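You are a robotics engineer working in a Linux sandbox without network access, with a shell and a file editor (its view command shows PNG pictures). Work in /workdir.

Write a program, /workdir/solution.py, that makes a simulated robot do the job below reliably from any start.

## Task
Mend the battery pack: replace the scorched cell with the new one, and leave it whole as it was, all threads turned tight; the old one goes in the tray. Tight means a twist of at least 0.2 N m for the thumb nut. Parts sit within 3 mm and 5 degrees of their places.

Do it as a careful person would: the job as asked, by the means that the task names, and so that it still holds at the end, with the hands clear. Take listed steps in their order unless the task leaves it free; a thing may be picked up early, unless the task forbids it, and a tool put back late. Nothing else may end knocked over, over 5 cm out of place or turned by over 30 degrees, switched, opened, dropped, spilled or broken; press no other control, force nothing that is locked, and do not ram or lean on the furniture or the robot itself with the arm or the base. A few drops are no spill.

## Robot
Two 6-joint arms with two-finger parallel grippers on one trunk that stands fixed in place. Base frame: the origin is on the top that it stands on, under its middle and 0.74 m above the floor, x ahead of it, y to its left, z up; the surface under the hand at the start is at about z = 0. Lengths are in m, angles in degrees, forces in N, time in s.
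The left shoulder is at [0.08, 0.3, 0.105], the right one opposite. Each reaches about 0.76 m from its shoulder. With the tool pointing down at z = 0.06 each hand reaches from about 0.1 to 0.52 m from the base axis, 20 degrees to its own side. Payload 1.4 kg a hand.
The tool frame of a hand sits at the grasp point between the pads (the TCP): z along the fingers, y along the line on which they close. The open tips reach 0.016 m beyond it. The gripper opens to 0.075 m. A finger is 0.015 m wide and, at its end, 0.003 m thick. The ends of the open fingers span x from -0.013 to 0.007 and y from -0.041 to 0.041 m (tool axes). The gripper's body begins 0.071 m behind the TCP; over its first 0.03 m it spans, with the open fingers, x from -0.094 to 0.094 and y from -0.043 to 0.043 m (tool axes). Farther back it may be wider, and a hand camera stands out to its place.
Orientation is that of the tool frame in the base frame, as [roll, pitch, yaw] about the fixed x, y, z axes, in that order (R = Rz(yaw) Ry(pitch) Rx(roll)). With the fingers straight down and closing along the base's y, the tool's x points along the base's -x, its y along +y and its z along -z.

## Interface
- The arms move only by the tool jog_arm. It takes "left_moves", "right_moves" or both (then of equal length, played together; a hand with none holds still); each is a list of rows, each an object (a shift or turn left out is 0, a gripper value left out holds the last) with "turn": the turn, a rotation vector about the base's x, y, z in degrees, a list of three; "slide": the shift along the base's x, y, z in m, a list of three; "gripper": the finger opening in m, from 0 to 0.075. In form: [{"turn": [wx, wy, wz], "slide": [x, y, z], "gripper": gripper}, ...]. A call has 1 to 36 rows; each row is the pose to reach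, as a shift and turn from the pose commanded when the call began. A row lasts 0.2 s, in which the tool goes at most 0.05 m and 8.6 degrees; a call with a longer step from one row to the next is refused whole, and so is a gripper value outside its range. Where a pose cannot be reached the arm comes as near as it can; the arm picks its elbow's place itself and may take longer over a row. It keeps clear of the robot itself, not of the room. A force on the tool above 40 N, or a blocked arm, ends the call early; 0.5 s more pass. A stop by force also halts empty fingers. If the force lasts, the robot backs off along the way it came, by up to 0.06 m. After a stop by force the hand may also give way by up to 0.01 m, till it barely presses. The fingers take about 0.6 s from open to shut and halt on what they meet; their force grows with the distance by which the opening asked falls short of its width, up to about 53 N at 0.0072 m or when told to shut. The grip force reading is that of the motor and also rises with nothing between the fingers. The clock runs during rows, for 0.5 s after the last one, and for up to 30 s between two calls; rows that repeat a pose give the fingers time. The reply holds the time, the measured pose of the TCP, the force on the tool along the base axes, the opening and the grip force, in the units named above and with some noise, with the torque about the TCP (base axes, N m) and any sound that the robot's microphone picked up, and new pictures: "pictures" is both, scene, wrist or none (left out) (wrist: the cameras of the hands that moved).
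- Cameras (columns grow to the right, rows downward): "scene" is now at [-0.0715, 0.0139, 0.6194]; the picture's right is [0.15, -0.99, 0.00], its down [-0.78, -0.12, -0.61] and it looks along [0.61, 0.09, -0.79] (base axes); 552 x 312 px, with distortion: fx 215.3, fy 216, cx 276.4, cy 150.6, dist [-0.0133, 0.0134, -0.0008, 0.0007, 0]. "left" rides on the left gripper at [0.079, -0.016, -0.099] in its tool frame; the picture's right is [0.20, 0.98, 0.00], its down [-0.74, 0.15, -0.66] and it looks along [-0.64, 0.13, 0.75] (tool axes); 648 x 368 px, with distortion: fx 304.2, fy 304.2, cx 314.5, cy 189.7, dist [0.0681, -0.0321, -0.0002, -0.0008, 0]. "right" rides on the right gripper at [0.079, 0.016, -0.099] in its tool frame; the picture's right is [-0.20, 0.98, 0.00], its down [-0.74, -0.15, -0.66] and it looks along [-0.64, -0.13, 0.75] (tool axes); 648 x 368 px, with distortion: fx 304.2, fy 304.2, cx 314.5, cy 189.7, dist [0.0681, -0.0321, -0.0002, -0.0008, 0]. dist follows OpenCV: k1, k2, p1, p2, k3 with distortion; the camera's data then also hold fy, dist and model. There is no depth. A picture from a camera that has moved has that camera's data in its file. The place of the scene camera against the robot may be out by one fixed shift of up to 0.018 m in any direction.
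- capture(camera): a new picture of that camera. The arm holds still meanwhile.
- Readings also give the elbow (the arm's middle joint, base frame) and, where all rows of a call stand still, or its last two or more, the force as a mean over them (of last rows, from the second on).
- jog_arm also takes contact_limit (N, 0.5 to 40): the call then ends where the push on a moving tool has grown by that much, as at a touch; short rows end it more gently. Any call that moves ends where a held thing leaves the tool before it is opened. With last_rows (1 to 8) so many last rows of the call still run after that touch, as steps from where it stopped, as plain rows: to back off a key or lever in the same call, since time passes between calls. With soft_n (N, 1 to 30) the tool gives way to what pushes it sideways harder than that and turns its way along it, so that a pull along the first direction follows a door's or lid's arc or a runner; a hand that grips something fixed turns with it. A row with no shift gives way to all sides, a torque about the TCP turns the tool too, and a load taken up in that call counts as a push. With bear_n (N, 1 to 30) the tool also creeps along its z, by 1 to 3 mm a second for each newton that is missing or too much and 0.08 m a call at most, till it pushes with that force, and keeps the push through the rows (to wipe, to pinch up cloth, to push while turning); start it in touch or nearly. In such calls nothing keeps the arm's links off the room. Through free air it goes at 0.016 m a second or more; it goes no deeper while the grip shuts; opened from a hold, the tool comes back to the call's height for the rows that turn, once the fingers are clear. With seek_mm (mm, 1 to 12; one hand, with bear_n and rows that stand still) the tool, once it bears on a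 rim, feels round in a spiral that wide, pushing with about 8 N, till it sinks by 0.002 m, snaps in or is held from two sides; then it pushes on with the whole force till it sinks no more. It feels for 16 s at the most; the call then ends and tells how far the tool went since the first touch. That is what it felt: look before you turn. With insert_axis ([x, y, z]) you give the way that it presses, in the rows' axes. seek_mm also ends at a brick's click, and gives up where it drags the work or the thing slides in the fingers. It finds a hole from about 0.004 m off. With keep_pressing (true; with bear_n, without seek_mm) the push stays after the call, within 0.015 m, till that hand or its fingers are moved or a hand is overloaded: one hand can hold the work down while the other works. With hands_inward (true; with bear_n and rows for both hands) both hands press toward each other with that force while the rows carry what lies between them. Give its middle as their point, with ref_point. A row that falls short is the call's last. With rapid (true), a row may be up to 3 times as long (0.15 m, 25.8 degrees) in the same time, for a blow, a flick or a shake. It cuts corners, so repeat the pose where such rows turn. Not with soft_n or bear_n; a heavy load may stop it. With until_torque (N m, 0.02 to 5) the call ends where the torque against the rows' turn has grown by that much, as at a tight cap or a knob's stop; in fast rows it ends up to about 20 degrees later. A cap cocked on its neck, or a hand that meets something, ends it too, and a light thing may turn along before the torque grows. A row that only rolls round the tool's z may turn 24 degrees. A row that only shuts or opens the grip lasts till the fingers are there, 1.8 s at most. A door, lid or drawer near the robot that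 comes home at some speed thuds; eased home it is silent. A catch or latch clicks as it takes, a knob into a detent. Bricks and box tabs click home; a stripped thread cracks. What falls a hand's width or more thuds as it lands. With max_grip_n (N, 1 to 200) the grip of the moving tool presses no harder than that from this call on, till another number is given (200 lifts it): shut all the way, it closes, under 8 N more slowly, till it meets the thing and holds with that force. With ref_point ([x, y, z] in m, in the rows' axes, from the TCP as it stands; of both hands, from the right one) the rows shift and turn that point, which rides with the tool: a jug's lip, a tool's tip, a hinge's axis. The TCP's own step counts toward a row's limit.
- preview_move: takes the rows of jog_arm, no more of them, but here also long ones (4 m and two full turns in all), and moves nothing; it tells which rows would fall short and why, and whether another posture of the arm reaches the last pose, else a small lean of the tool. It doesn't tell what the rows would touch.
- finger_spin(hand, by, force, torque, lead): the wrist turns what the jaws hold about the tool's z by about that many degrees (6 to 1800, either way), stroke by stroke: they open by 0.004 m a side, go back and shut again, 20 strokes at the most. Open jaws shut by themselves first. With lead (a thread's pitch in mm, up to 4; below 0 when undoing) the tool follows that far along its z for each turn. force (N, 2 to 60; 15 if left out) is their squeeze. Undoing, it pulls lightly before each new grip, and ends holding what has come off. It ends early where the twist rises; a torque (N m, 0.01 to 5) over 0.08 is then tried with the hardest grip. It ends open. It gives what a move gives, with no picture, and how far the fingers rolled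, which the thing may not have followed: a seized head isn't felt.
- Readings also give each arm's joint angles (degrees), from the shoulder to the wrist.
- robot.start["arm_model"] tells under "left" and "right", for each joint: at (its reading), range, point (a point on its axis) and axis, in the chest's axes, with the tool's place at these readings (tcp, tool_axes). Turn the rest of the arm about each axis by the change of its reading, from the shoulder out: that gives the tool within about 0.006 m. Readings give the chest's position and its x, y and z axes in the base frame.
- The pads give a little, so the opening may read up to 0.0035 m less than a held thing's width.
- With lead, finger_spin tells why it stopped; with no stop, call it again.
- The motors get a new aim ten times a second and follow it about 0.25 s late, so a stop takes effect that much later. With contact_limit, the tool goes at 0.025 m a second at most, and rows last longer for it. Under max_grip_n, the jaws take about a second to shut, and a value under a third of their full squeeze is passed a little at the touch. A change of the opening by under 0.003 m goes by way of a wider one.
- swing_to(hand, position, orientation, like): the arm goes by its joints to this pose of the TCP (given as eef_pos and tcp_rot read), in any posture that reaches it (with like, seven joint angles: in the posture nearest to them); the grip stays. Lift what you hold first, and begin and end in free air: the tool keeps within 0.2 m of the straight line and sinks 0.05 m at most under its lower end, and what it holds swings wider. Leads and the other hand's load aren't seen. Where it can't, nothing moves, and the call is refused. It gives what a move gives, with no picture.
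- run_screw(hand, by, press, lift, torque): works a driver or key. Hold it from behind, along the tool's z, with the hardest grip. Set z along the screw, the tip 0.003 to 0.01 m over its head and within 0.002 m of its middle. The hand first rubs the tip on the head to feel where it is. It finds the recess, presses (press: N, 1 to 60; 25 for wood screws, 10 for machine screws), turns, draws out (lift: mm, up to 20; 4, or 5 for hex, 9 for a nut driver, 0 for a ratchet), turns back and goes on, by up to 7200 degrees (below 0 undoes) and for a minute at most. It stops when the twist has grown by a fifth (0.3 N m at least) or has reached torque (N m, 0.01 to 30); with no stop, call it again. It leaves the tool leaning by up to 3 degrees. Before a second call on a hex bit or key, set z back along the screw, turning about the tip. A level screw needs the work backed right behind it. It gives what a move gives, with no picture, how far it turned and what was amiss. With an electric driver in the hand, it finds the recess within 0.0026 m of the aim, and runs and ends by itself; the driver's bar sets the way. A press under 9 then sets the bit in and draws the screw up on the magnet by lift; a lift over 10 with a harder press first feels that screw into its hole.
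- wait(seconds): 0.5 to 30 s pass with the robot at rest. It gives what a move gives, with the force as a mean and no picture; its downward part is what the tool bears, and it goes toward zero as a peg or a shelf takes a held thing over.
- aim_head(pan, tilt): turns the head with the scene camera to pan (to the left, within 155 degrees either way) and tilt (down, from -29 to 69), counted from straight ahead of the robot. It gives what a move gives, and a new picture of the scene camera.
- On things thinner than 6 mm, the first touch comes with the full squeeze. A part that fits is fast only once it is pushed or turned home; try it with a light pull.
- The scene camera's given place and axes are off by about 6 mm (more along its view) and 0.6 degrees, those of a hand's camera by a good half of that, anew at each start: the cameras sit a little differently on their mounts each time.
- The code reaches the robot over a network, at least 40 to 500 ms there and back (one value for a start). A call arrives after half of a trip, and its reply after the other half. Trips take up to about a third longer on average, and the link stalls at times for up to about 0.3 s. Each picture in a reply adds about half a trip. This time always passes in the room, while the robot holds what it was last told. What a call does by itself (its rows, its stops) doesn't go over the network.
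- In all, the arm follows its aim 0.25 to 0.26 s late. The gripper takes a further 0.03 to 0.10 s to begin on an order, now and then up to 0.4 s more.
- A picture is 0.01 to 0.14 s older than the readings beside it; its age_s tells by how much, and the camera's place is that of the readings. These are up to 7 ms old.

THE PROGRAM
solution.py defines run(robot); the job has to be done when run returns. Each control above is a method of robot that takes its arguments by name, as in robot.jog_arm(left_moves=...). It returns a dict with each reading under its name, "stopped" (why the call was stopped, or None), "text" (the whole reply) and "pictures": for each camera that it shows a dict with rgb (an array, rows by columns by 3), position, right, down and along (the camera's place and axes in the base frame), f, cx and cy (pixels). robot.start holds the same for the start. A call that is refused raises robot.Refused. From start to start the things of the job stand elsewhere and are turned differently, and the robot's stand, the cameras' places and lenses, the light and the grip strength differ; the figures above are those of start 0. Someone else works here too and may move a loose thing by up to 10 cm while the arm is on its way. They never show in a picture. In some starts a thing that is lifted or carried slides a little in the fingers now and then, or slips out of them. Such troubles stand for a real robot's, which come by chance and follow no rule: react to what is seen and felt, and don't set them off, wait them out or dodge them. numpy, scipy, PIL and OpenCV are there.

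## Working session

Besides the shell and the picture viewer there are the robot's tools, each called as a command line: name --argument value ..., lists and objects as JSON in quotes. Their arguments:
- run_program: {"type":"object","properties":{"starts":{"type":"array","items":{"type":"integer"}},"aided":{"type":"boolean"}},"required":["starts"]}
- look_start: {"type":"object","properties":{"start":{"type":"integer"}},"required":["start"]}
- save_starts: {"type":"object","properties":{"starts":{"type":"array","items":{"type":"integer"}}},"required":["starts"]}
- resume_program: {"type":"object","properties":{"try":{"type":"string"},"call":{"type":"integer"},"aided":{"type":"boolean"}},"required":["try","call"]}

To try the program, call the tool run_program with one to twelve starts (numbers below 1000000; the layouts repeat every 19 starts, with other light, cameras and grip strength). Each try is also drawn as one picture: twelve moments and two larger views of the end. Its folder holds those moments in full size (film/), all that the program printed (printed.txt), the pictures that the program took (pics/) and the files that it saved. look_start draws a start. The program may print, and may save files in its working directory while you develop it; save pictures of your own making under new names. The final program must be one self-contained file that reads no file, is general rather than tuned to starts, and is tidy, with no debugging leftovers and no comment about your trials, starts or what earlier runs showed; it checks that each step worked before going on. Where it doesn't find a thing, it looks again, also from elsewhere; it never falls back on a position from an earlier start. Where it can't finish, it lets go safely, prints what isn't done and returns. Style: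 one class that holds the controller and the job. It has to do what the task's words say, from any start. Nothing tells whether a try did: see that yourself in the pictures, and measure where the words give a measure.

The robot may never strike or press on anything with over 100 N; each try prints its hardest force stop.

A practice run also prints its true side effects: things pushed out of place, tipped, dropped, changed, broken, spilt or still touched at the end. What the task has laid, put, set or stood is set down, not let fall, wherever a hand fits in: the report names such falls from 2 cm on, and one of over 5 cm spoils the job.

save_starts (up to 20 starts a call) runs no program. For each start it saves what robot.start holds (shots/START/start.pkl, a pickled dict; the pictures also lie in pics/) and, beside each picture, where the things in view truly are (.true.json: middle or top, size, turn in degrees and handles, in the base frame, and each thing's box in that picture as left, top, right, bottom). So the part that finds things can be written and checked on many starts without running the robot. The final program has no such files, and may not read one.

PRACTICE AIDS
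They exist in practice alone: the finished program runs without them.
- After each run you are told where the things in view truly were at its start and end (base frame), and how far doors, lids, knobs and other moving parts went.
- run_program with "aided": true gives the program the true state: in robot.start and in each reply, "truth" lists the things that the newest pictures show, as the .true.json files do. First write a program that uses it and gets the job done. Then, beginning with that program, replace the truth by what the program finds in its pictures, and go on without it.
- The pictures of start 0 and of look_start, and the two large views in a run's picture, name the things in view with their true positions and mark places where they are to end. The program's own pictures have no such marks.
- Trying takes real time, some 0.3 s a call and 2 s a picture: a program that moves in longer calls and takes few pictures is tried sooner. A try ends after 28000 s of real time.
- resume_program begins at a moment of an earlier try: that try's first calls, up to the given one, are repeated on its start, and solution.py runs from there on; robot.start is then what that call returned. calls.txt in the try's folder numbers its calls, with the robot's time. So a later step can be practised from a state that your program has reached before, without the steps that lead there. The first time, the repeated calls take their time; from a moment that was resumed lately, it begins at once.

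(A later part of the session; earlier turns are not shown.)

View /workdir/tmp/scenes0.png

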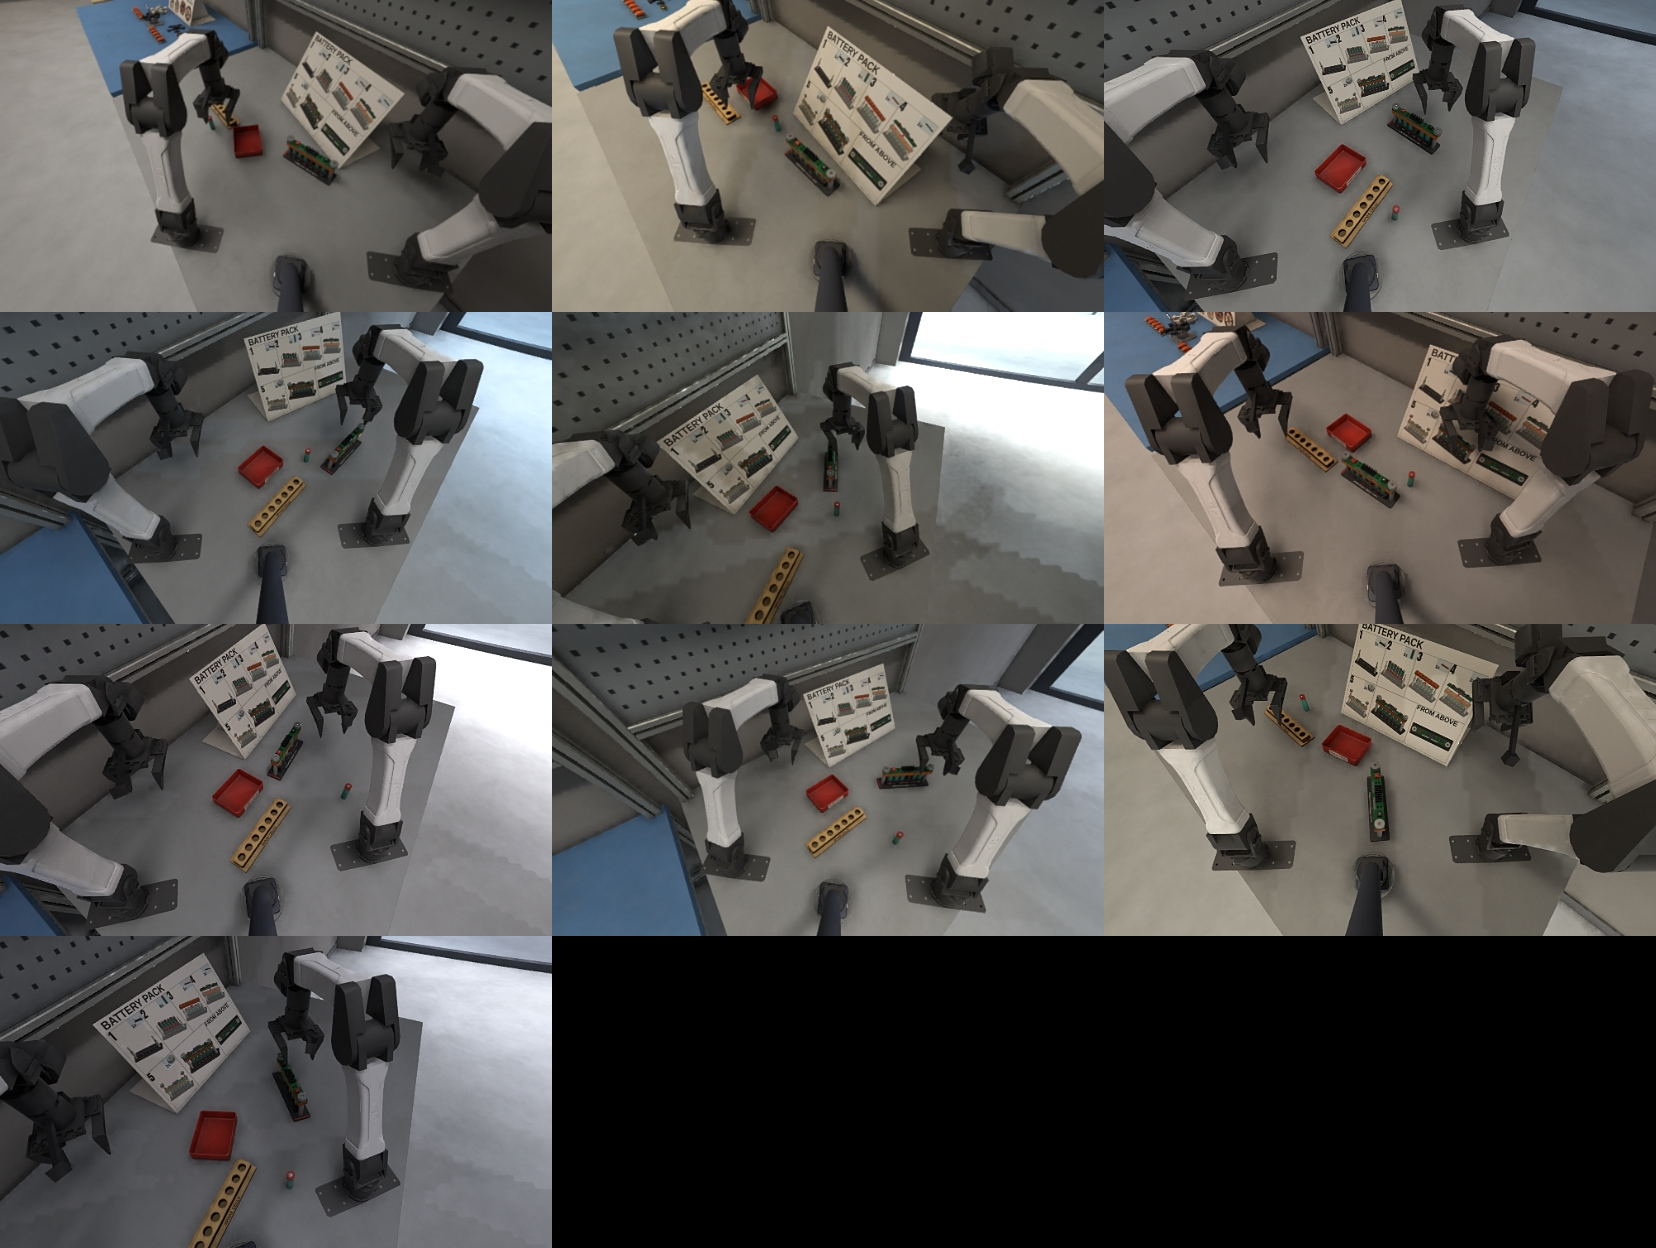

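View /workdir/tmp/scenes1.png

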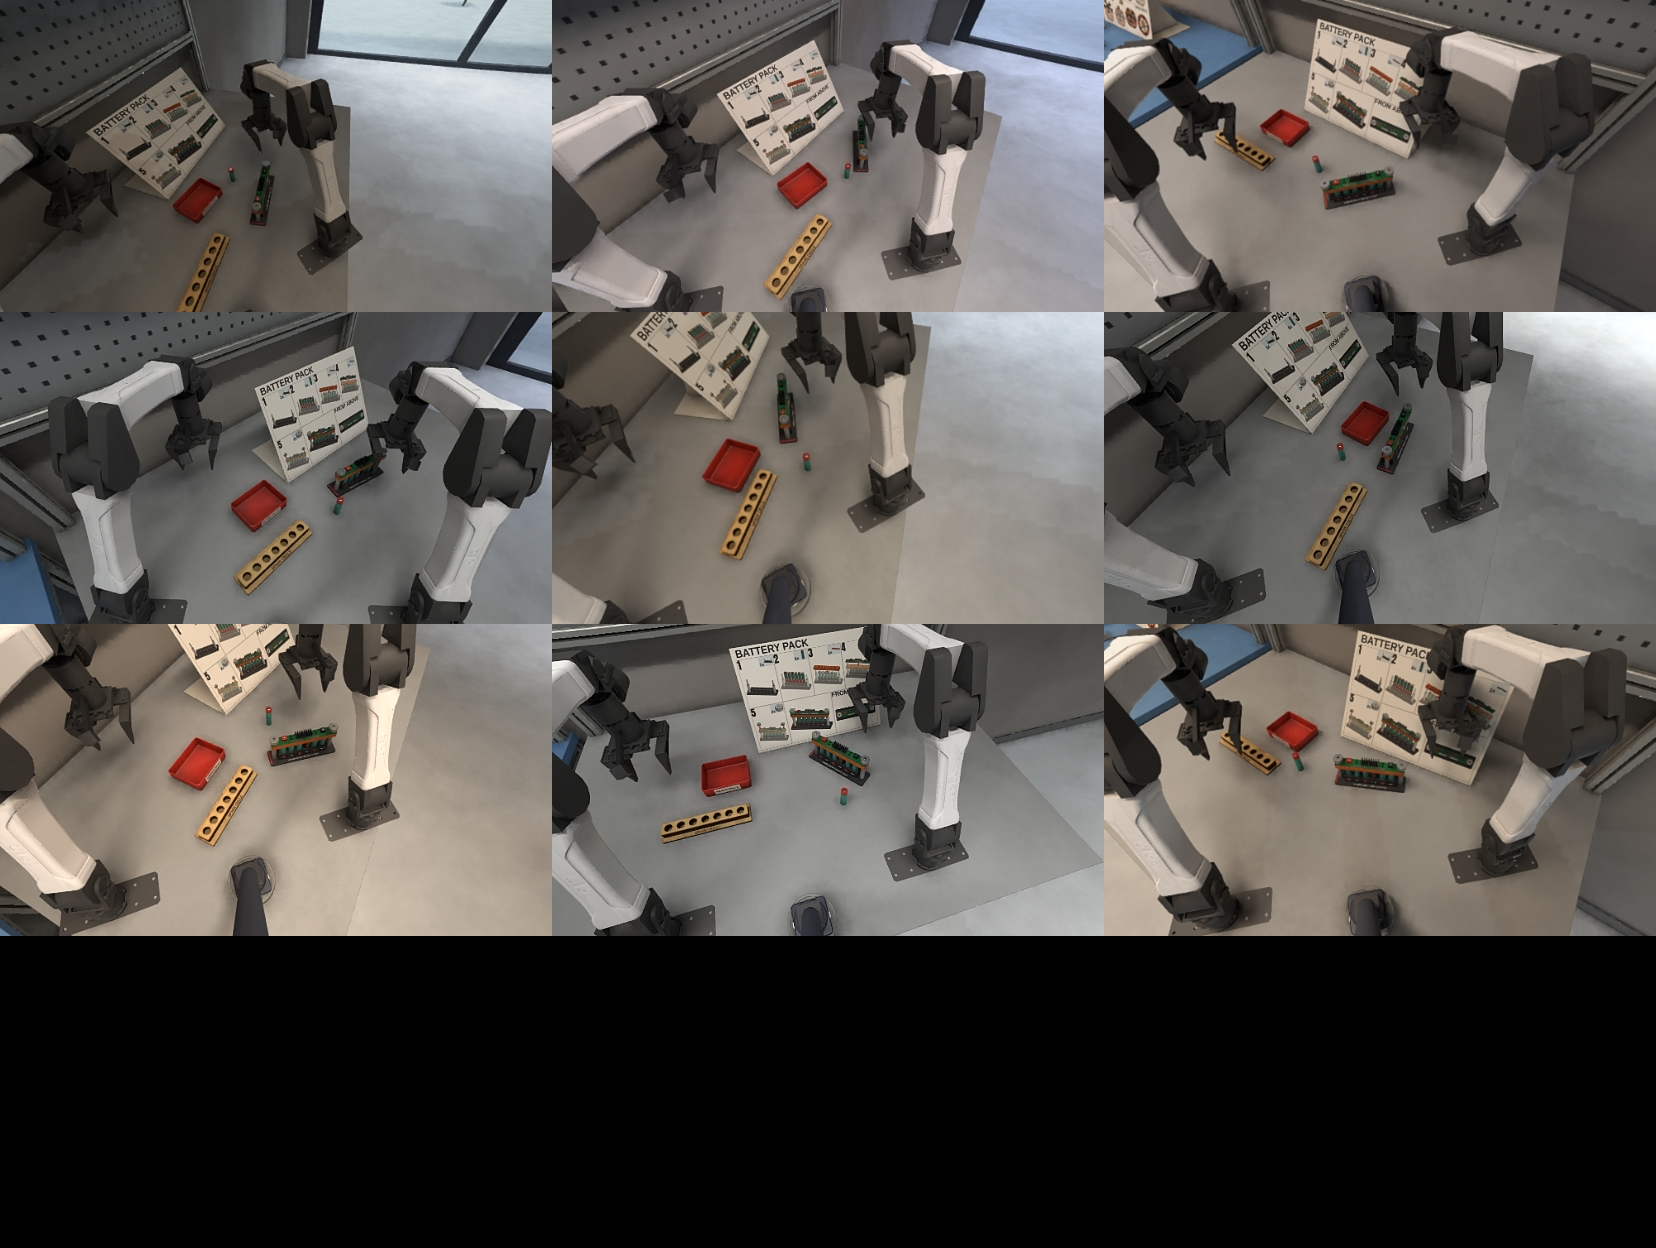

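```bash
cd /workdir
cat > solution.py <<'E'
import numpy as np, json, pickle
from scipy.spatial.transform import Rotation as Rot

def down(yaw=0, pitch=0):
    return (Rot.from_euler('z',yaw,degrees=True)*Rot.from_euler('y',-pitch,degrees=True)).as_matrix()@np.diag([-1.,1,-1])

class J:
    def __init__(s, robot):
        s.r=robot; s.last=robot.start
        s.cmd={h:[np.array(s.last[h+'_eef_pos']),Rot.from_euler('xyz',s.last[h+'_tcp_rot'],degrees=True).as_matrix()] for h in('left','right')}
    def go(s,h,p,R,pics='wrist',g=None):
        p0,R0=s.cmd[h]
        d=np.array(p)-p0; w=Rot.from_matrix(R@R0.T).as_rotvec(degrees=True)
        n=int(max(1,np.ceil(np.linalg.norm(d)/0.03),np.ceil(np.linalg.norm(w)/7)))
        rows=[dict(slide=list(d*k/n),turn=list(w*k/n)) for k in list(range(1,n+1))+[n,n]]
        if g is not None:
            for r in rows: r['gripper']=g
        s.last=s.r.jog_arm(**{h+'_moves':rows},pictures=pics)
        s.cmd[h]=[np.array(p),R]
        print('GO',np.round(p,4),np.round(Rot.from_matrix(R).as_euler('xyz',degrees=True),1))
        print(s.last['text'])
        print({k:v for k,v in s.last.items() if k not in('text','pictures','truth')}.keys())
def run(robot):
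    j=J(robot)
    T={t['name']:t for t in robot.start['truth']} if isinstance(robot.start['truth'],list) else None
    print(robot.start['truth'])
    h='right'
    j.go(h,[0.36,-0.2,0.2],down(0))
    j.go(h,[0.45,-0.16,0.2],down(0,35))
    j.go(h,[0.48,-0.07,0.22],down(0,25))
    j.go(h,[0.48,-0.24,0.22],down(0,25))
    j.go(h,[0.385,-0.178,0.16],down(-51))
    j.go(h,[0.385,-0.178,0.12],down(-51))
    j.go(h,[0.385,-0.178,0.12],down(39))
    j.go(h,[0.385,-0.178,0.14],down(-51,-30))
    j.go(h,[0.34,-0.123,0.12],down(-51,0))
    j.go(h,[0.34,-0.123,0.05],down(-51,20))
E
```

```text
(no output)
```

run_program --starts '[17]' --aided true

```text
start 17: the program ran to its end; ended at 22 s after 10 calls; force stops 0; side effects: none; picture: runs/003_start17/film.png
truly, at the start (base frame, m): pack base middle [0.385, -0.178, 0.047], turned -141.0 degrees; cell middle [0.43, -0.142, 0.038], turned -141.0 degrees; cell middle [0.412, -0.157, 0.038], turned -141.0 degrees; cell middle [0.394, -0.171, 0.038], turned -141.0 degrees; cell middle [0.258, -0.152, 0.033], turned -74.0 degrees; cell middle [0.358, -0.2, 0.038], turned -141.0 degrees; cell middle [0.34, -0.214, 0.038], turned -141.0 degrees; cell spacer middle [0.385, -0.178, 0.067], turned -141.0 degrees; contact board middle [0.385, -0.178, 0.081], turned -141.0 degrees; thumb nut middle [0.449, -0.127, 0.083], turned -141.0 degrees; thumb nut middle [0.321, -0.23, 0.083], turned -141.0 degrees; scorched cell middle [0.376, -0.186, 0.038], turned -141.0 degrees; pack scrap top [0.43, 0.15, 0.004], turned -90.0 degrees; cell holder middle [0.3, 0.21, 0.012], turned -90.0 degrees; tray middle [0.43, 0.15, 0.018], turned -90.0 degrees; leaflet middle [0.602, -0.157, 0.133], turned -88.0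 degrees
truly, at the end (base frame, m): pack base middle [0.319, -0.118, 0.047], turned -114.0 degrees; cell middle [0.342, -0.065, 0.038], turned -114.0 degrees; cell middle [0.333, -0.086, 0.038], turned -114.0 degrees; cell middle [0.324, -0.107, 0.038], turned -114.0 degrees; cell middle [0.258, -0.152, 0.033], turned -74.0 degrees; cell middle [0.305, -0.149, 0.038], turned -114.0 degrees; cell middle [0.296, -0.17, 0.038], turned -114.0 degrees; cell spacer middle [0.319, -0.118, 0.067], turned -114.0 degrees; contact board middle [0.319, -0.118, 0.081], turned -114.0 degrees; thumb nut middle [0.352, -0.043, 0.083], turned -114.0 degrees; thumb nut middle [0.286, -0.193, 0.083], turned -114.0 degrees; scorched cell middle [0.314, -0.128, 0.038], turned -114.0 degrees; pack scrap top [0.43, 0.15, 0.004], turned -90.0 degrees; cell holder middle [0.3, 0.21, 0.012], turned -90.0 degrees; tray middle [0.43, 0.15, 0.018], turned -90.0 degrees; leaflet middle [0.602, -0.157, 0.133], turned -88.0 degrees
t angles: [0.5, 24.9, 0.0, 73.0, 82.4, 89.6, 0.6]
left_elbow: [0.1925, 0.2981, 0.3456]
right_eef_pos: [0.3603, -0.175, 0.0668]
right_tcp_rot: [-163.8, 6.9, 179.6]
right_contact_force: [2.7, 0.2, 2.3]
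right_mean force: [2.72, 0.42, 2.08]
right_ft_torque: [0.11, 0.1, 0.01]
right_finger_gap: 0.0749
right_grasp_force: 0.0
right_joint angles: [27.8, 22.6, 0.0, 91.2, 68.0, 107.5, 29.5]
right_elbow: [0.1679, -0.2406, 0.3489]
right joints allow a turn about the tool's z of: [90.0, -150.0]
chest position: [-0.0, -0.0, 0.105]
chest axes: [[1.0, 0.0, 0.0], [0.0, 1.0, 0.0], [0.0, 0.0, 1.0]]
head pan, tilt: [-16.0, 54.6]
dict_keys(['stopped', 'time_s', 'left_eef_pos', 'left_tcp_rot', 'left_contact_force', 'left_mean force', 'left_ft_torque', 'left_finger_gap', 'left_grasp_force', 'left_joint angles', 'left_elbow', 'right_eef_pos', 'right_tcp_rot', 'right_contact_force', 'right_mean force', 'right_ft_torque', 'right_finger_gap', 'right_grasp_force', 'right_joint angles', 'right_elbow', "right joints allow a turn about the tool's z of", 'chest position', 'chest axes', 'head pan, tilt'])
GO [ 0.34  -0.123  0.05 ] [180.  20. 129.]
time_s: 22.2
left_eef_pos: [0.3965, 0.2954, 0.1304]
left_tcp_rot: [-179.6, -0.3, -179.9]
left_contact_force: [-0.4, 0.1, 0.0]
left_mean force: [0.42, -0.22, -0.15]
left_ft_torque: [-0.01, 0.01, -0.03]
left_finger_gap: 0.0752
left_grasp_force: 0.0
left_joint angles: [0.5, 24.9, 0.0, 73.0, 82.4, 89.6, 0.6]
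left_elbow: [0.1925, 0.2981, 0.3456]
right_eef_pos: [0.3656, -0.1693, 0.0349]
right_tcp_rot: [-147.1, 21.8, -174.6]
right_contact_force: [-2.7, 2.5, 20.9]
right_mean force: [-2.42, 2.97, 19.74]
right_ft_torque: [0.57, 0.21, 0.08]
right_finger_gap: 0.0743
right_grasp_force: 0.2
right_joint angles: [37.5, 24.1, 0.0, 100.9, 56.8, 128.8, 39.2]
right_elbow: [0.1593, -0.2226, 0.3442]
right joints allow a turn about the tool's z of: [70.0, -170.0]
chest position: [-0.0, -0.0, 0.105]
chest axes: [[1.0, 0.0, 0.0002], [0.0, 1.0, -0.0001], [-0.0002, 0.0001, 1.0]]
head pan, tilt: [-16.0, 54.6]
dict_keys(['stopped', 'time_s', 'left_eef_pos', 'left_tcp_rot', 'left_contact_force', 'left_mean force', 'left_ft_torque', 'left_finger_gap', 'left_grasp_force', 'left_joint angles', 'left_elbow', 'right_eef_pos', 'right_tcp_rot', 'right_contact_force', 'right_mean force', 'right_ft_torque', 'right_finger_gap', 'right_grasp_force', 'right_joint angles', 'right_elbow', "right joints allow a turn about the tool's z of", 'chest position', 'chest axes', 'head pan, tilt'])
```

```bash
cd /workdir/runs/003_start17; ls . pics film; cat calls.txt | cut -c1-250; grep -v -E "^(left|chest|head|dict_keys)" printed.txt | cut -c1-200 | tail -n +2 | grep -v -E "elbow|grasp_force|finger_gap|ft_torque|contact_force"
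```

```text
.:
calls.txt
film
film.png
pics
printed.txt
solution.py

film:
00_0s.png
01_0s.png
02_6s.png
03_6s.png
04_11s.png
05_11s.png
06_16s.png
07_16s.png
08_22s.png
09_22s.png
10_22s.png
11_22s.png

pics:
000_left.json
000_left.png
000_right.json
000_right.png
000_scene.json
000_scene.png
001_right.json
001_right.png
002_right.json
002_right.png
003_right.json
003_right.png
005_right.json
005_right.png
006_right.json
006_right.png
008_right.json
008_right.png
009_right.json
009_right.png
011_right.json
011_right.png
012_right.json
012_right.png
013_right.json
013_right.png
1 1.2 s jog_arm
2 3.4 s jog_arm
3 5.4 s jog_arm
4 7.8 s jog_arm
5 10.7 s jog_arm
6 12.3 s jog_arm
7 16.1 s jog_arm
8 18.2 s jog_arm
9 20.4 s jog_arm
10 22.2 s jog_arm
GO [ 0.36 -0.2   0.2 ] [180.   0. 180.]
time_s: 1.2
right_eef_pos: [0.3814, -0.2514, 0.1522]
right_tcp_rot: [179.6, -1.4, -179.9]
right_joint angles: [7.3, 23.6, 0.0, 70.1, 87.6, 89.4, 7.3]
right hand out of reach, approached as far as the arm can: row 3 (row 3: joint 4 at its end (1 is at the shoulder); short by 0.018 m and 0.0 degrees)
right joints allow a turn about the tool's z of: [110.0, -130.0]
GO [ 0.45 -0.16  0.2 ] [180.  35. 180.]
time_s: 3.4
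right_eef_pos: [0.4696, -0.2112, 0.1548]
right_tcp_rot: [179.4, 33.9, 180.0]
right_mean force: [3.85, 0.43, 1.67]
right_joint angles: [13.9, 11.3, 0.0, 89.0, 46.4, 97.1, 11.6]
right joints allow a turn about the tool's z of: [110.0, -130.0]
GO [ 0.48 -0.07  0.22] [180.  25. 180.]
time_s: 5.4
right_eef_pos: [0.4992, -0.1192, 0.1813]
right_tcp_rot: [179.1, 25.5, -179.9]
right_mean force: [-5.8, -3.4, -4.18]
right_joint angles: [23.6, 39.1, 0.0, 39.4, 77.6, 99.0, 21.4]
right joints allow a turn about the tool's z of: [90.0, -140.0]
GO [ 0.48 -0.24  0.22] [180.  25. 180.]
time_s: 7.8
right_eef_pos: [0.4999, -0.292, 0.1722]
right_tcp_rot: [179.9, 24.1, 179.6]
right_mean force: [2.47, 0.6, 1.03]
right_joint angles: [1.1, 26.9, 0.0, 61.0, 68.0, 90.5, 1.4]
right joints allow a turn about the tool's z of: [120.0, -120.0]
GO [ 0.385 -0.178  0.16 ] [180.   0. 129.]
time_s: 10.7
right_eef_pos: [0.4076, -0.2323, 0.1151]
right_tcp_rot: [180.0, 0.4, 129.3]
right_mean force: [4.33, 0.09, 1.22]
right_joint angles: [5.3, 23.2, 0.0, 78.7, 77.8, 90.3, 55.9]
right joints allow a turn about the tool's z of: [60.0, -180.0]
GO [ 0.385 -0.178  0.12 ] [180.   0. 129.]
time_s: 12.3
right_eef_pos: [0.4052, -0.2325, 0.0778]
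right_tcp_rot: [-179.8, 0.2, 129.1]
right_mean force: [3.62, -0.03, 1.2]
right_joint angles: [5.2, 23.2, 0.0, 87.2, 69.6, 90.3, 56.2]
right joints allow a turn about the tool's z of: [60.0, -180.0]
GO [ 0.385 -0.178  0.12 ] [ 180.    0. -141.]
time_s: 16.1
right_eef_pos: [0.4079, -0.2297, 0.079]
right_tcp_rot: [-179.9, 0.3, -142.0]
right_mean force: [-0.05, -0.33, 0.48]
right_joint angles: [14.3, 27.5, 0.0, 80.7, 71.5, 89.9, -23.8]
right joints allow a turn about the tool's z of: [150.0, -90.0]
GO [ 0.385 -0.178  0.14 ] [180. -30. 129.]
time_s: 18.2
right_eef_pos: [0.4031, -0.2295, 0.0866]
right_tcp_rot: [173.6, -11.4, -178.2]
right_joint angles: [7.4, 38.6, 0.0, 65.0, 87.2, 82.5, 5.6]
right hand out of reach, approached as far as the arm can: row 7 (row 7: joint 4 at its end (1 is at the shoulder); short by 0.004 m and 6.0 degrees)
right joints allow a turn about the tool's z of: [110.0, -130.0]
GO [ 0.34  -0.123  0.12 ] [180.   0. 129.]
time_s: 20.4
right_eef_pos: [0.3603, -0.175, 0.0668]
right_tcp_rot: [-163.8, 6.9, 179.6]
right_mean force: [2.72, 0.42, 2.08]
right_joint angles: [27.8, 22.6, 0.0, 91.2, 68.0, 107.5, 29.5]
right joints allow a turn about the tool's z of: [90.0, -150.0]
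GO [ 0.34  -0.123  0.05 ] [180.  20. 129.]
time_s: 22.2
right_eef_pos: [0.3656, -0.1693, 0.0349]
right_tcp_rot: [-147.1, 21.8, -174.6]
right_mean force: [-2.42, 2.97, 19.74]
right_joint angles: [37.5, 24.1, 0.0, 100.9, 56.8, 128.8, 39.2]
right joints allow a turn about the tool's z of: [70.0, -170.0]
```

View /workdir/runs/003_start17/film.png

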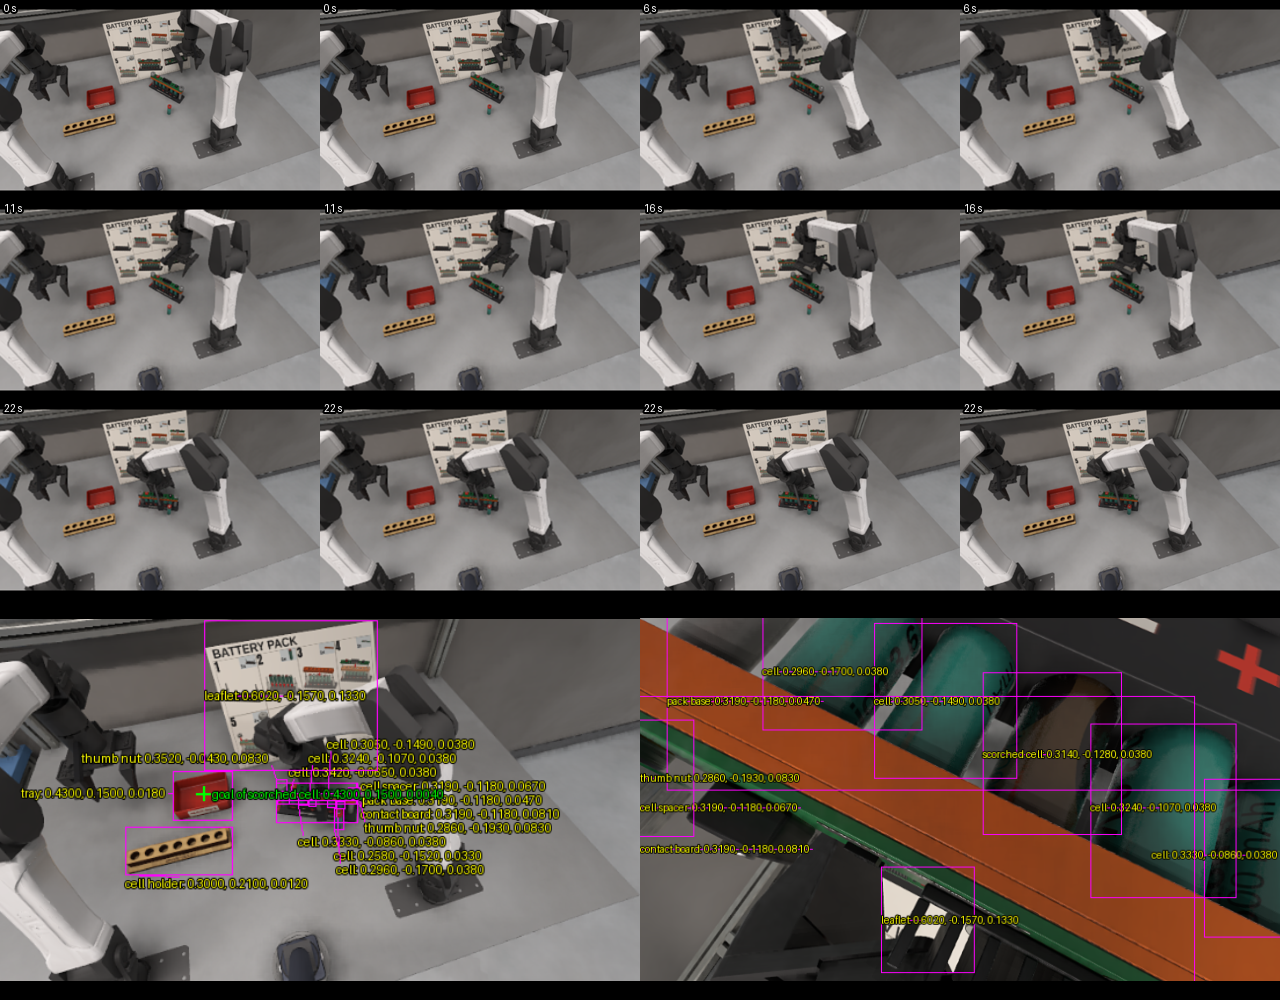

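```bash
cd /workdir; cat > tmp/mont.py <<'E'
import sys, cv2, numpy as np
# usage: mont.py out cols scale rot180 files...
out,cols,sc,rot=sys.argv[1],int(sys.argv[2]),float(sys.argv[3]),int(sys.argv[4])
ims=[]
for f in sys.argv[5:]:
    im=cv2.imread(f)
    if rot: im=im[::-1,::-1].copy()
    im=cv2.resize(im,None,fx=sc,fy=sc,interpolation=cv2.INTER_CUBIC if sc>1 else cv2.INTER_AREA)
    cv2.putText(im,f.split('/')[-1][:-4],(3,14),0,0.5,(0,255,255),1)
    ims.append(im)
H=max(i.shape[0] for i in ims);W=max(i.shape[1] for i in ims)
ims=[cv2.copyMakeBorder(i,0,H-i.shape[0],0,W-i.shape[1],0) for i in ims]
while len(ims)%cols: ims.append(np.zeros_like(ims[0]))
cv2.imwrite(out,np.vstack([np.hstack(ims[i:i+cols]) for i in range(0,len(ims),cols)]))
E
P=runs/003_start17/pics; python3 tmp/mont.py tmp/m.png 2 1.4 1 $P/002_right.png $P/003_right.png $P/005_right.png $P/006_right.png $P/008_right.png $P/009_right.png
```

```text
(no output)
```

View /workdir/tmp/m.png

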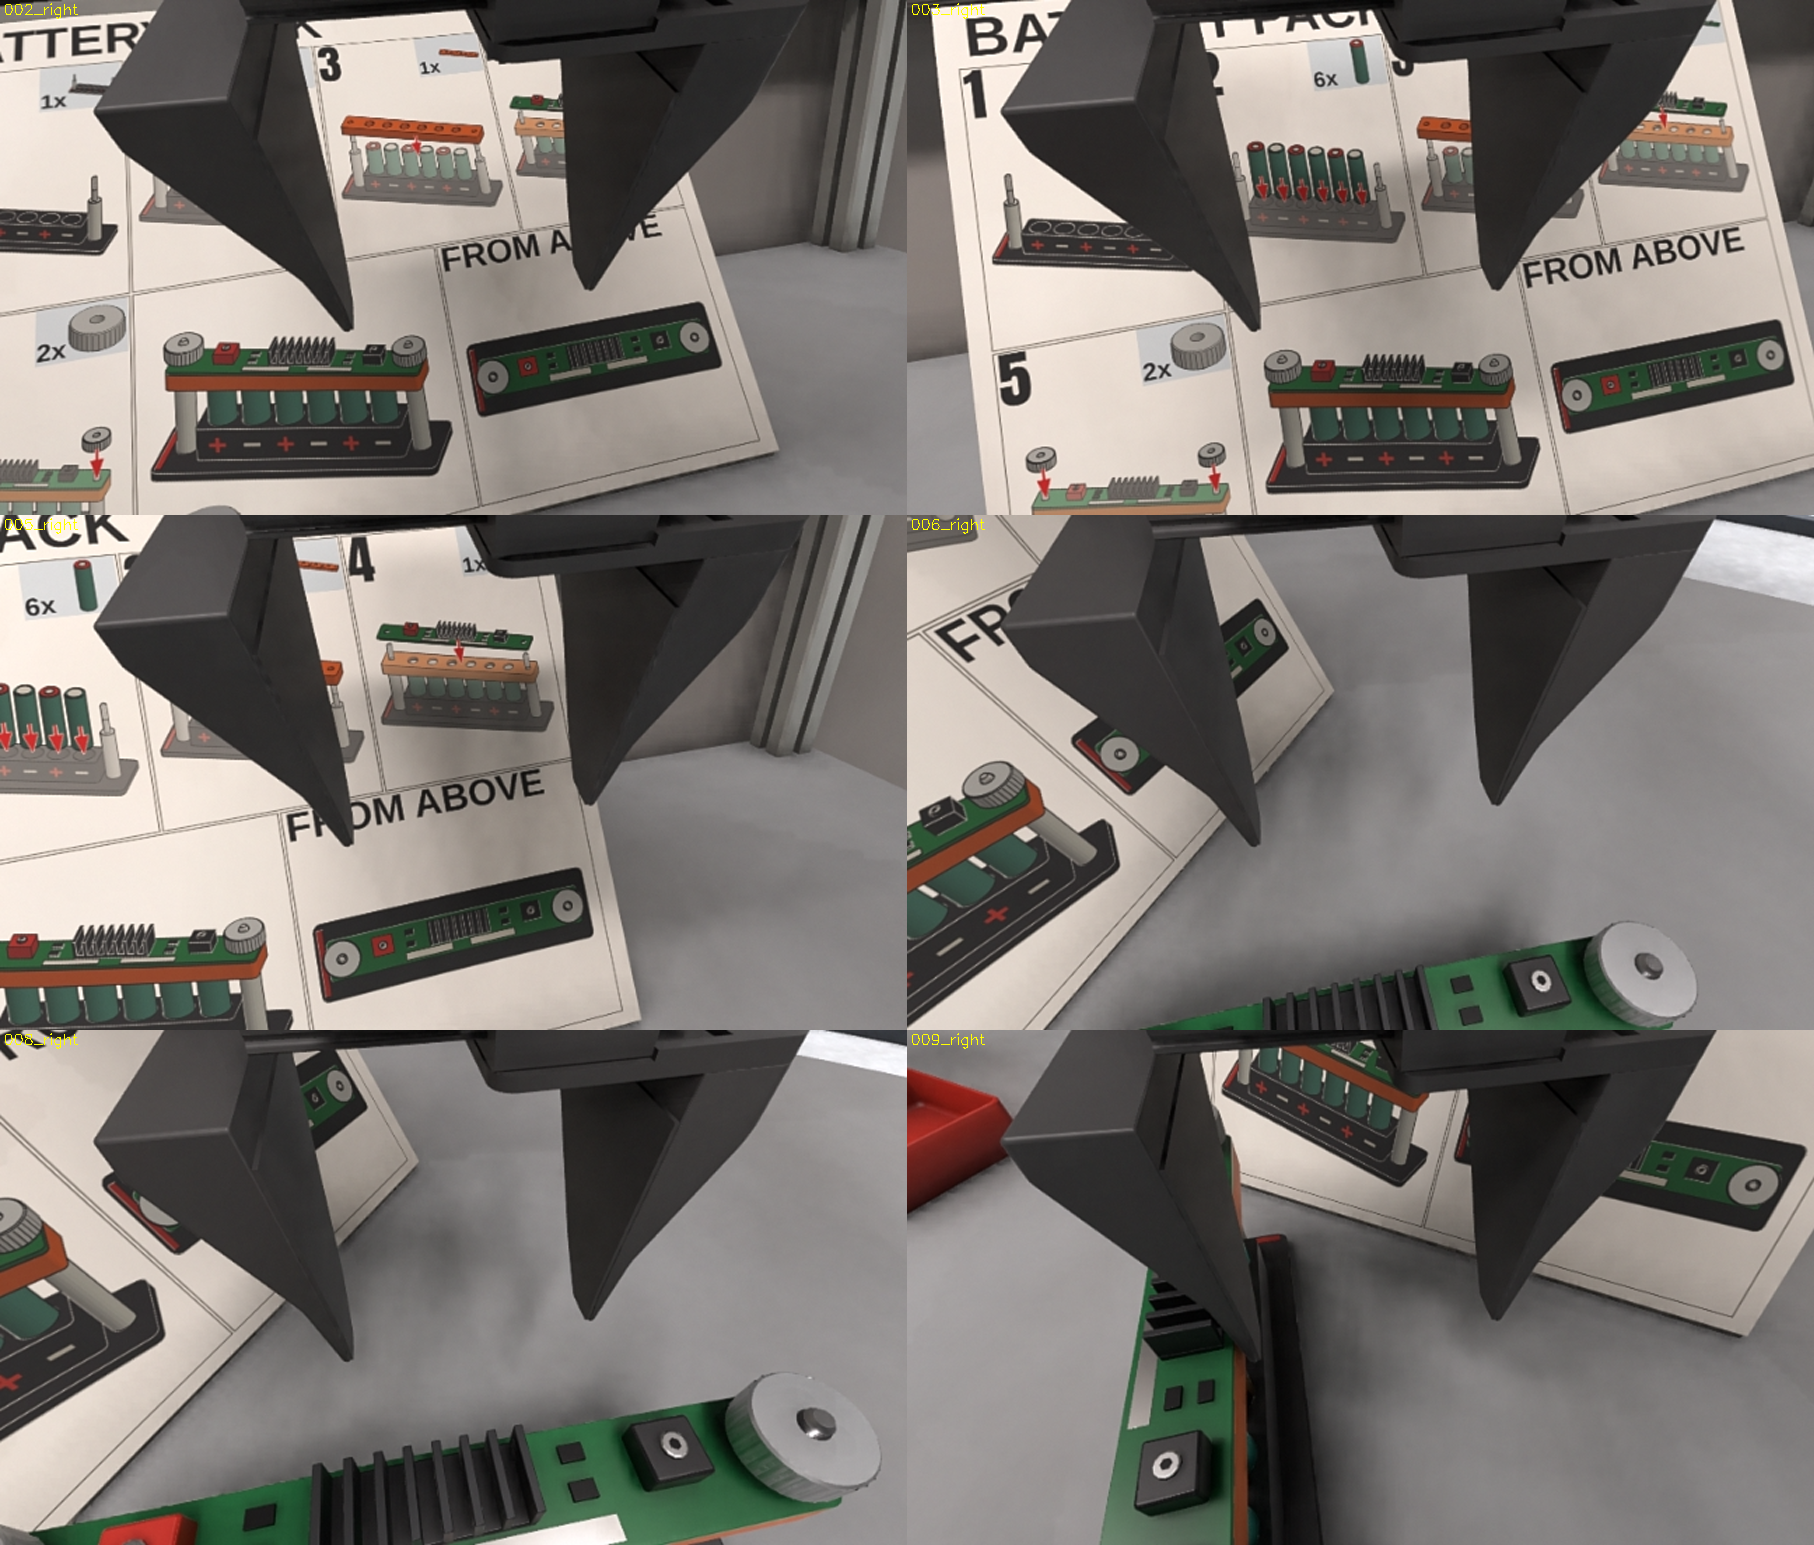

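```bash
cd /workdir; cat > tmp/kin.py <<'E'
import numpy as np, pickle
from scipy.spatial.transform import Rotation as Rot
def rv(w): return Rot.from_rotvec(w).as_matrix()
def lg(R): return Rot.from_matrix(R).as_rotvec()
def down(yaw=0, pitch=0, side=0):
    return (Rot.from_euler('z',yaw,degrees=True)*Rot.from_euler('y',-pitch,degrees=True)*Rot.from_euler('x',side,degrees=True)).as_matrix()@np.diag([-1.,1,-1])
class Arm:
    def __init__(s,start,h):
        m=start['arm_model'][h]; k=[0,1,3,4,5,6]; c=np.array(start['chest position'])
        s.at=np.radians(np.array(m['at'])[k]); s.rng=np.radians(np.array(m['range'])[k])
        s.pt=np.array(m['point'])[k]+c; s.ax=np.array(m['axis'])[k]; s.ax/=np.linalg.norm(s.ax,axis=1)[:,None]
        s.p0=np.array(m['tcp'])+c; s.R0=Rot.from_matrix(np.array(m['tool_axes']).T).as_matrix()
    def fk(s,q,jac=False):
        R=np.eye(3);t=np.zeros(3);A=[];P=[]
        for a,p,d in zip(s.ax,s.pt,q-s.at):
            A.append(R@a);P.append(R@p+t)
            Q=rv(a*d); t=R@(p-Q@p)+t; R=R@Q
        p=R@s.p0+t; R=R@s.R0
        if not jac: return p,R
        A=np.array(A);P=np.array(P)
        return p,R,np.vstack([np.cross(A,p-P).T,A.T])
    def ik(s,p,R,q=None):
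        q=(s.at if q is None else q).copy()
        for i in range(60):
            a,B,J=s.fk(q,True); e=np.r_[p-a,lg(R@B.T)]
            if np.abs(e).max()<1e-6: break
            d=np.linalg.solve(J.T@J+1e-5*np.eye(6),J.T@e); q+=d*min(1,0.4/np.abs(d).max())
        return q,np.abs(e).max()<1e-4
if __name__=='__main__':
    for st in (0,17):
      d=pickle.load(open(f'shots/{st}/start.pkl','rb'))
      for h in('left','right'):
        A=Arm(d,h); p,R=A.fk(np.radians([0,0,90,0,90,0])); print(p.round(4),R.round(3).tolist())
    d=pickle.load(open('shots/17/start.pkl','rb'));A=Arm(d,'right')
    for q,pp in (([27.8,22.6,91.2,68.0,107.5,29.5],[0.3603,-0.175,0.0668]),([23.6,39.1,39.4,77.6,99.0,21.4],[0.4992,-0.1192,0.1813]),([14.3,27.5,80.7,71.5,89.9,-23.8],[0.4079,-0.2297,0.079])):
        print(A.fk(np.radians(q))[0]-pp)
    print('joint4 for tool down; rows z, cols r')
    rs=np.arange(0.08,0.56,0.04);print('    ',rs.round(2))
    for z in (0.01,0.05,0.08,0.1,0.12,0.14,0.16,0.18):
        o=[]
        for r in rs:
            q,ok=A.ik(np.array([0.06+r,-0.3,z]),down()); q=np.degrees(q)
            o.append('%4.0f/%3.0f'%(q[3],q[2]) if ok else '   ---  ')
        print(z,' '.join(o))
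E
python3 tmp/kin.py; python3 - <<'E'
import json,numpy as np
for s in range(19):
    T={}
    for t in json.load(open(f'/workdir/shots/{s}/pics/000_scene.true.json'))['things']:
        T.setdefault(t['name'],[]).append(t)
    r=lambda p:'L%.2f R%.2f'%(np.hypot(p[0]-.06,p[1]-.3),np.hypot(p[0]-.06,p[1]+.3))
    c=[t for t in T['cell'] if t['centre'][2]<0.035][0]
    print(s,'nuts',[r(t['centre']) for t in T['thumb nut']],'cell',r(c['centre']),'tray',r(T['tray'][0]['centre']),'holder',r(T['cell holder'][0]['centre']))
E
```

```text
[0.5653 0.3001 0.385 ] [[0.0, -0.0, 1.0], [-0.0, 1.0, 0.0], [-1.0, -0.0, 0.0]]
[ 0.5653 -0.3     0.3851] [[0.0, 0.0, 1.0], [-0.0, 1.0, -0.0], [-1.0, -0.0, 0.0]]
[0.5652 0.3    0.385 ] [[0.0, 0.0, 1.0], [0.0, 1.0, -0.0], [-1.0, 0.0, 0.0]]
[ 0.5654 -0.3     0.385 ] [[-0.0, 0.0, 1.0], [0.0, 1.0, -0.0], [-1.0, 0.0, -0.0]]
[4.49783545e-06 1.35916534e-04 1.44152262e-04]
[-1.13232323e-04 -9.01455077e-05 -5.36697611e-04]
[-1.71964651e-04  2.75453776e-04  9.72850440e-05]
joint4 for tool down; rows z, cols r
     [0.08 0.12 0.16 0.2  0.24 0.28 0.32 0.36 0.4  0.44 0.48 0.52]
0.01   57/153   52/147   49/140   48/132   49/122   51/112   54/101   59/ 88   65/ 73   74/ 53    ---      ---  
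0.05   68/145   63/140   60/133   58/125   58/116   60/107   63/ 95   67/ 82   73/ 66   83/ 43    ---      ---  
0.08   76/139   70/134   67/127   65/120   65/111   66/101   69/ 90   73/ 77   80/ 60   93/ 29    ---      ---  
0.1   80/134   75/129   72/123   70/116   70/107   71/ 98   73/ 86   78/ 72   85/ 54    ---      ---      ---  
0.12   84/129   79/125   76/119   75/112   74/103   75/ 93   78/ 82   82/ 67   90/ 47    ---      ---      ---  
0.14   88/124   84/120   81/114   79/107   79/ 99   80/ 89   83/ 77   88/ 61   97/ 37    ---      ---      ---  
0.16   92/119   88/115   85/109   84/102   83/ 94   85/ 83   88/ 71   93/ 54    ---      ---      ---      ---  
0.18   96/114   92/109   90/104   88/ 97   88/ 88   90/ 78   93/ 64  100/ 45    ---      ---      ---      ---  
0 nuts ['L0.42 R0.48', 'L0.47 R0.32'] cell L0.42 R0.78 tray L0.37 R0.62 holder L0.52 R0.84
1 nuts ['L0.30 R0.49', 'L0.32 R0.34'] cell L0.35 R0.60 tray L0.49 R0.77 holder L0.46 R0.85
2 nuts ['L0.63 R0.43', 'L0.65 R0.28'] cell L0.41 R0.20 tray L0.37 R0.40 holder L0.35 R0.29
3 nuts ['L0.56 R0.25', 'L0.72 R0.34'] cell L0.52 R0.31 tray L0.37 R0.40 holder L0.35 R0.29
4 nuts ['L0.59 R0.30', 'L0.73 R0.44'] cell L0.53 R0.21 tray L0.41 R0.40 holder L0.26 R0.34
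5 nuts ['L0.35 R0.47', 'L0.38 R0.31'] cell L0.45 R0.29 tray L0.47 R0.57 holder L0.38 R0.64
6 nuts ['L0.50 R0.36', 'L0.66 R0.44'] cell L0.62 R0.17 tray L0.37 R0.40 holder L0.35 R0.29
7 nuts ['L0.58 R0.39', 'L0.72 R0.39'] cell L0.50 R0.17 tray L0.37 R0.45 holder L0.33 R0.34
8 nuts ['L0.37 R0.35', 'L0.32 R0.29'] cell L0.52 R0.75 tray L0.40 R0.51 holder L0.44 R0.74
9 nuts ['L0.61 R0.24', 'L0.69 R0.40'] cell L0.45 R0.16 tray L0.40 R0.38 holder L0.30 R0.32
10 nuts ['L0.49 R0.23', 'L0.63 R0.31'] cell L0.58 R0.39 tray L0.46 R0.44 holder L0.28 R0.36
11 nuts ['L0.61 R0.32', 'L0.74 R0.47'] cell L0.55 R0.31 tray L0.42 R0.39 holder L0.30 R0.32
12 nuts ['L0.32 R0.40', 'L0.47 R0.27'] cell L0.39 R0.47 tray L0.51 R0.67 holder L0.44 R0.74
13 nuts ['L0.59 R0.37', 'L0.75 R0.44'] cell L0.54 R0.30 tray L0.37 R0.45 holder L0.33 R0.34
14 nuts ['L0.56 R0.33', 'L0.70 R0.46'] cell L0.51 R0.22 tray L0.41 R0.41 holder L0.33 R0.34
15 nuts ['L0.50 R0.23', 'L0.65 R0.30'] cell L0.44 R0.35 tray L0.58 R0.37 holder L0.30 R0.32
16 nuts ['L0.51 R0.28', 'L0.66 R0.23'] cell L0.60 R0.39 tray L0.37 R0.45 holder L0.33 R0.34
17 nuts ['L0.58 R0.43', 'L0.59 R0.27'] cell L0.49 R0.25 tray L0.40 R0.58 holder L0.26 R0.56
18 nuts ['L0.41 R0.44', 'L0.50 R0.30'] cell L0.39 R0.56 tray L0.51 R0.67 holder L0.44 R0.74
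```

```bash
cd /workdir; sed '/^if __name__/,$d' tmp/kin.py > tmp/base.py; cat >> tmp/base.py <<'E'
class J:
    def __init__(s, robot):
        s.r=robot; s.last=robot.start; s.log=[]
        s.arm={h:Arm(robot.start,h) for h in('left','right')} if 'arm_model' in robot.start else None
        s.cmd={h:list(s.pose(h)) for h in('left','right')}
        s.log.append(('start',{},dict(robot.start),None))
    def pose(s,h):
        return np.array(s.last[h+'_eef_pos']),Rot.from_euler('xyz',s.last[h+'_tcp_rot'],degrees=True).as_matrix()
    def call(s,name,**k):
        s.last=getattr(s.r,name)(**k)
        s.log.append((name,k,dict(s.last),{h:[a.copy() for a in c] for h,c in s.cmd.items()}))
        extra=[l for l in s.last['text'].split('\n') if not l.startswith(('left_','right_','chest','head','time_s')) and 'joints allow' not in l]
        if extra or s.last['stopped']: print('   !!',s.last['stopped'],extra)
        return s.last
    def go(s,h,p,R,pics='none',g=None,step=0.03,hold=1,**kw):
        p0,R0=s.cmd[h]; p=np.array(p,float)
        q,ok=s.arm[h].ik(p,R)
        if not ok or (q<s.arm[h].rng[:,0]).any() or (q>s.arm[h].rng[:,1]).any():
            print('UNREACHABLE',p,np.degrees(q).round()); return
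        d=p-p0; w=np.degrees(lg(R@R0.T))
        n=int(max(1,np.ceil(np.linalg.norm(d)/step),np.ceil(np.linalg.norm(w)/7)))
        rows=[dict(slide=list(d*k/n),turn=list(w*k/n)) for k in list(range(1,n+1))+[n]*hold]
        if g is not None:
            for r in rows: r['gripper']=g
        s.cmd[h]=[p,R]
        s.call('jog_arm',**{h+'_moves':rows},pictures=pics,**kw)
        a,B=s.pose(h)
        print(len(s.log)-1,'go',p.round(4),'err',((a-p)*1000).round(1),np.degrees(lg(B@R.T)).round(1),'F',s.last.get(h+'_mean force',s.last[h+'_contact_force']),s.last[h+'_ft_torque'])
    def save(s): pickle.dump(s.log,open('log.pkl','wb'))
E
cp tmp/base.py solution.py; cat >> solution.py <<'E'
def run(robot):
    j=J(robot); h='right'
    c=np.array([0.293,-0.233,0]); yaw=-94+90
    P=lambda a,b,z:c+rv([0,0,np.radians(yaw)])@[a,b,z]
    j.go(h,[0.36,-0.28,0.135],down(0))
    j.go(h,P(0,0,0.15),down(yaw),'wrist')
    j.go(h,P(-0.03,0,0.15),down(yaw),'wrist')
    j.go(h,P(0,0,0.12),down(yaw),'wrist')
    j.go(h,P(0,0.08,0.12),down(yaw),'wrist')
    j.go(h,P(0,-0.08,0.12),down(yaw),'wrist')
    j.go(h,P(0,0,0.14),down(yaw+60),'wrist')
    j.go(h,P(0,0.03,0.14),down(yaw+90),'wrist')
    j.go(h,P(0,0,0.14),down(yaw),'none')
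    j.go(h,P(0,-0.03,0.14),down(yaw-80),'wrist')
    j.go(h,P(-0.07,0,0.14),down(yaw),'wrist')
    j.go(h,P(-0.07,0,0.06),down(yaw),'wrist')
    j.go(h,P(-0.07,0.06,0.06),down(yaw),'wrist')
    j.go(h,P(-0.07,-0.06,0.06),down(yaw),'wrist')
    j.go(h,P(-0.07,0,0.14),down(yaw),'none')
    j.go(h,P(0,0,0.14),down(yaw),'none')
    for ax in range(3):
        e=np.eye(3)[ax]
        for k in [1,2,3,4,6,8,7,6,5,4,2,0]:
            j.go(h,P(0,0,0.14)+e*k*0.001,down(yaw),hold=3)
    for g in (0.05,0.025,0.018,0.0):
        j.go(h,P(0,0,0.14),down(yaw),'wrist',g=g,hold=5)
    j.go(h,[0.3,-0.12,0.14],down(0),g=0.075)
    j.go('left',[0.3,0.14,0.16],down(-80,20),'wrist')
    j.go(h,[0.3,-0.12,0.14],down(90),'both')
    j.call('capture',camera='left')
    j.go(h,[0.3,-0.12,0.14],down(0),'both')
    j.save()
E
```

```text
(no output)
```

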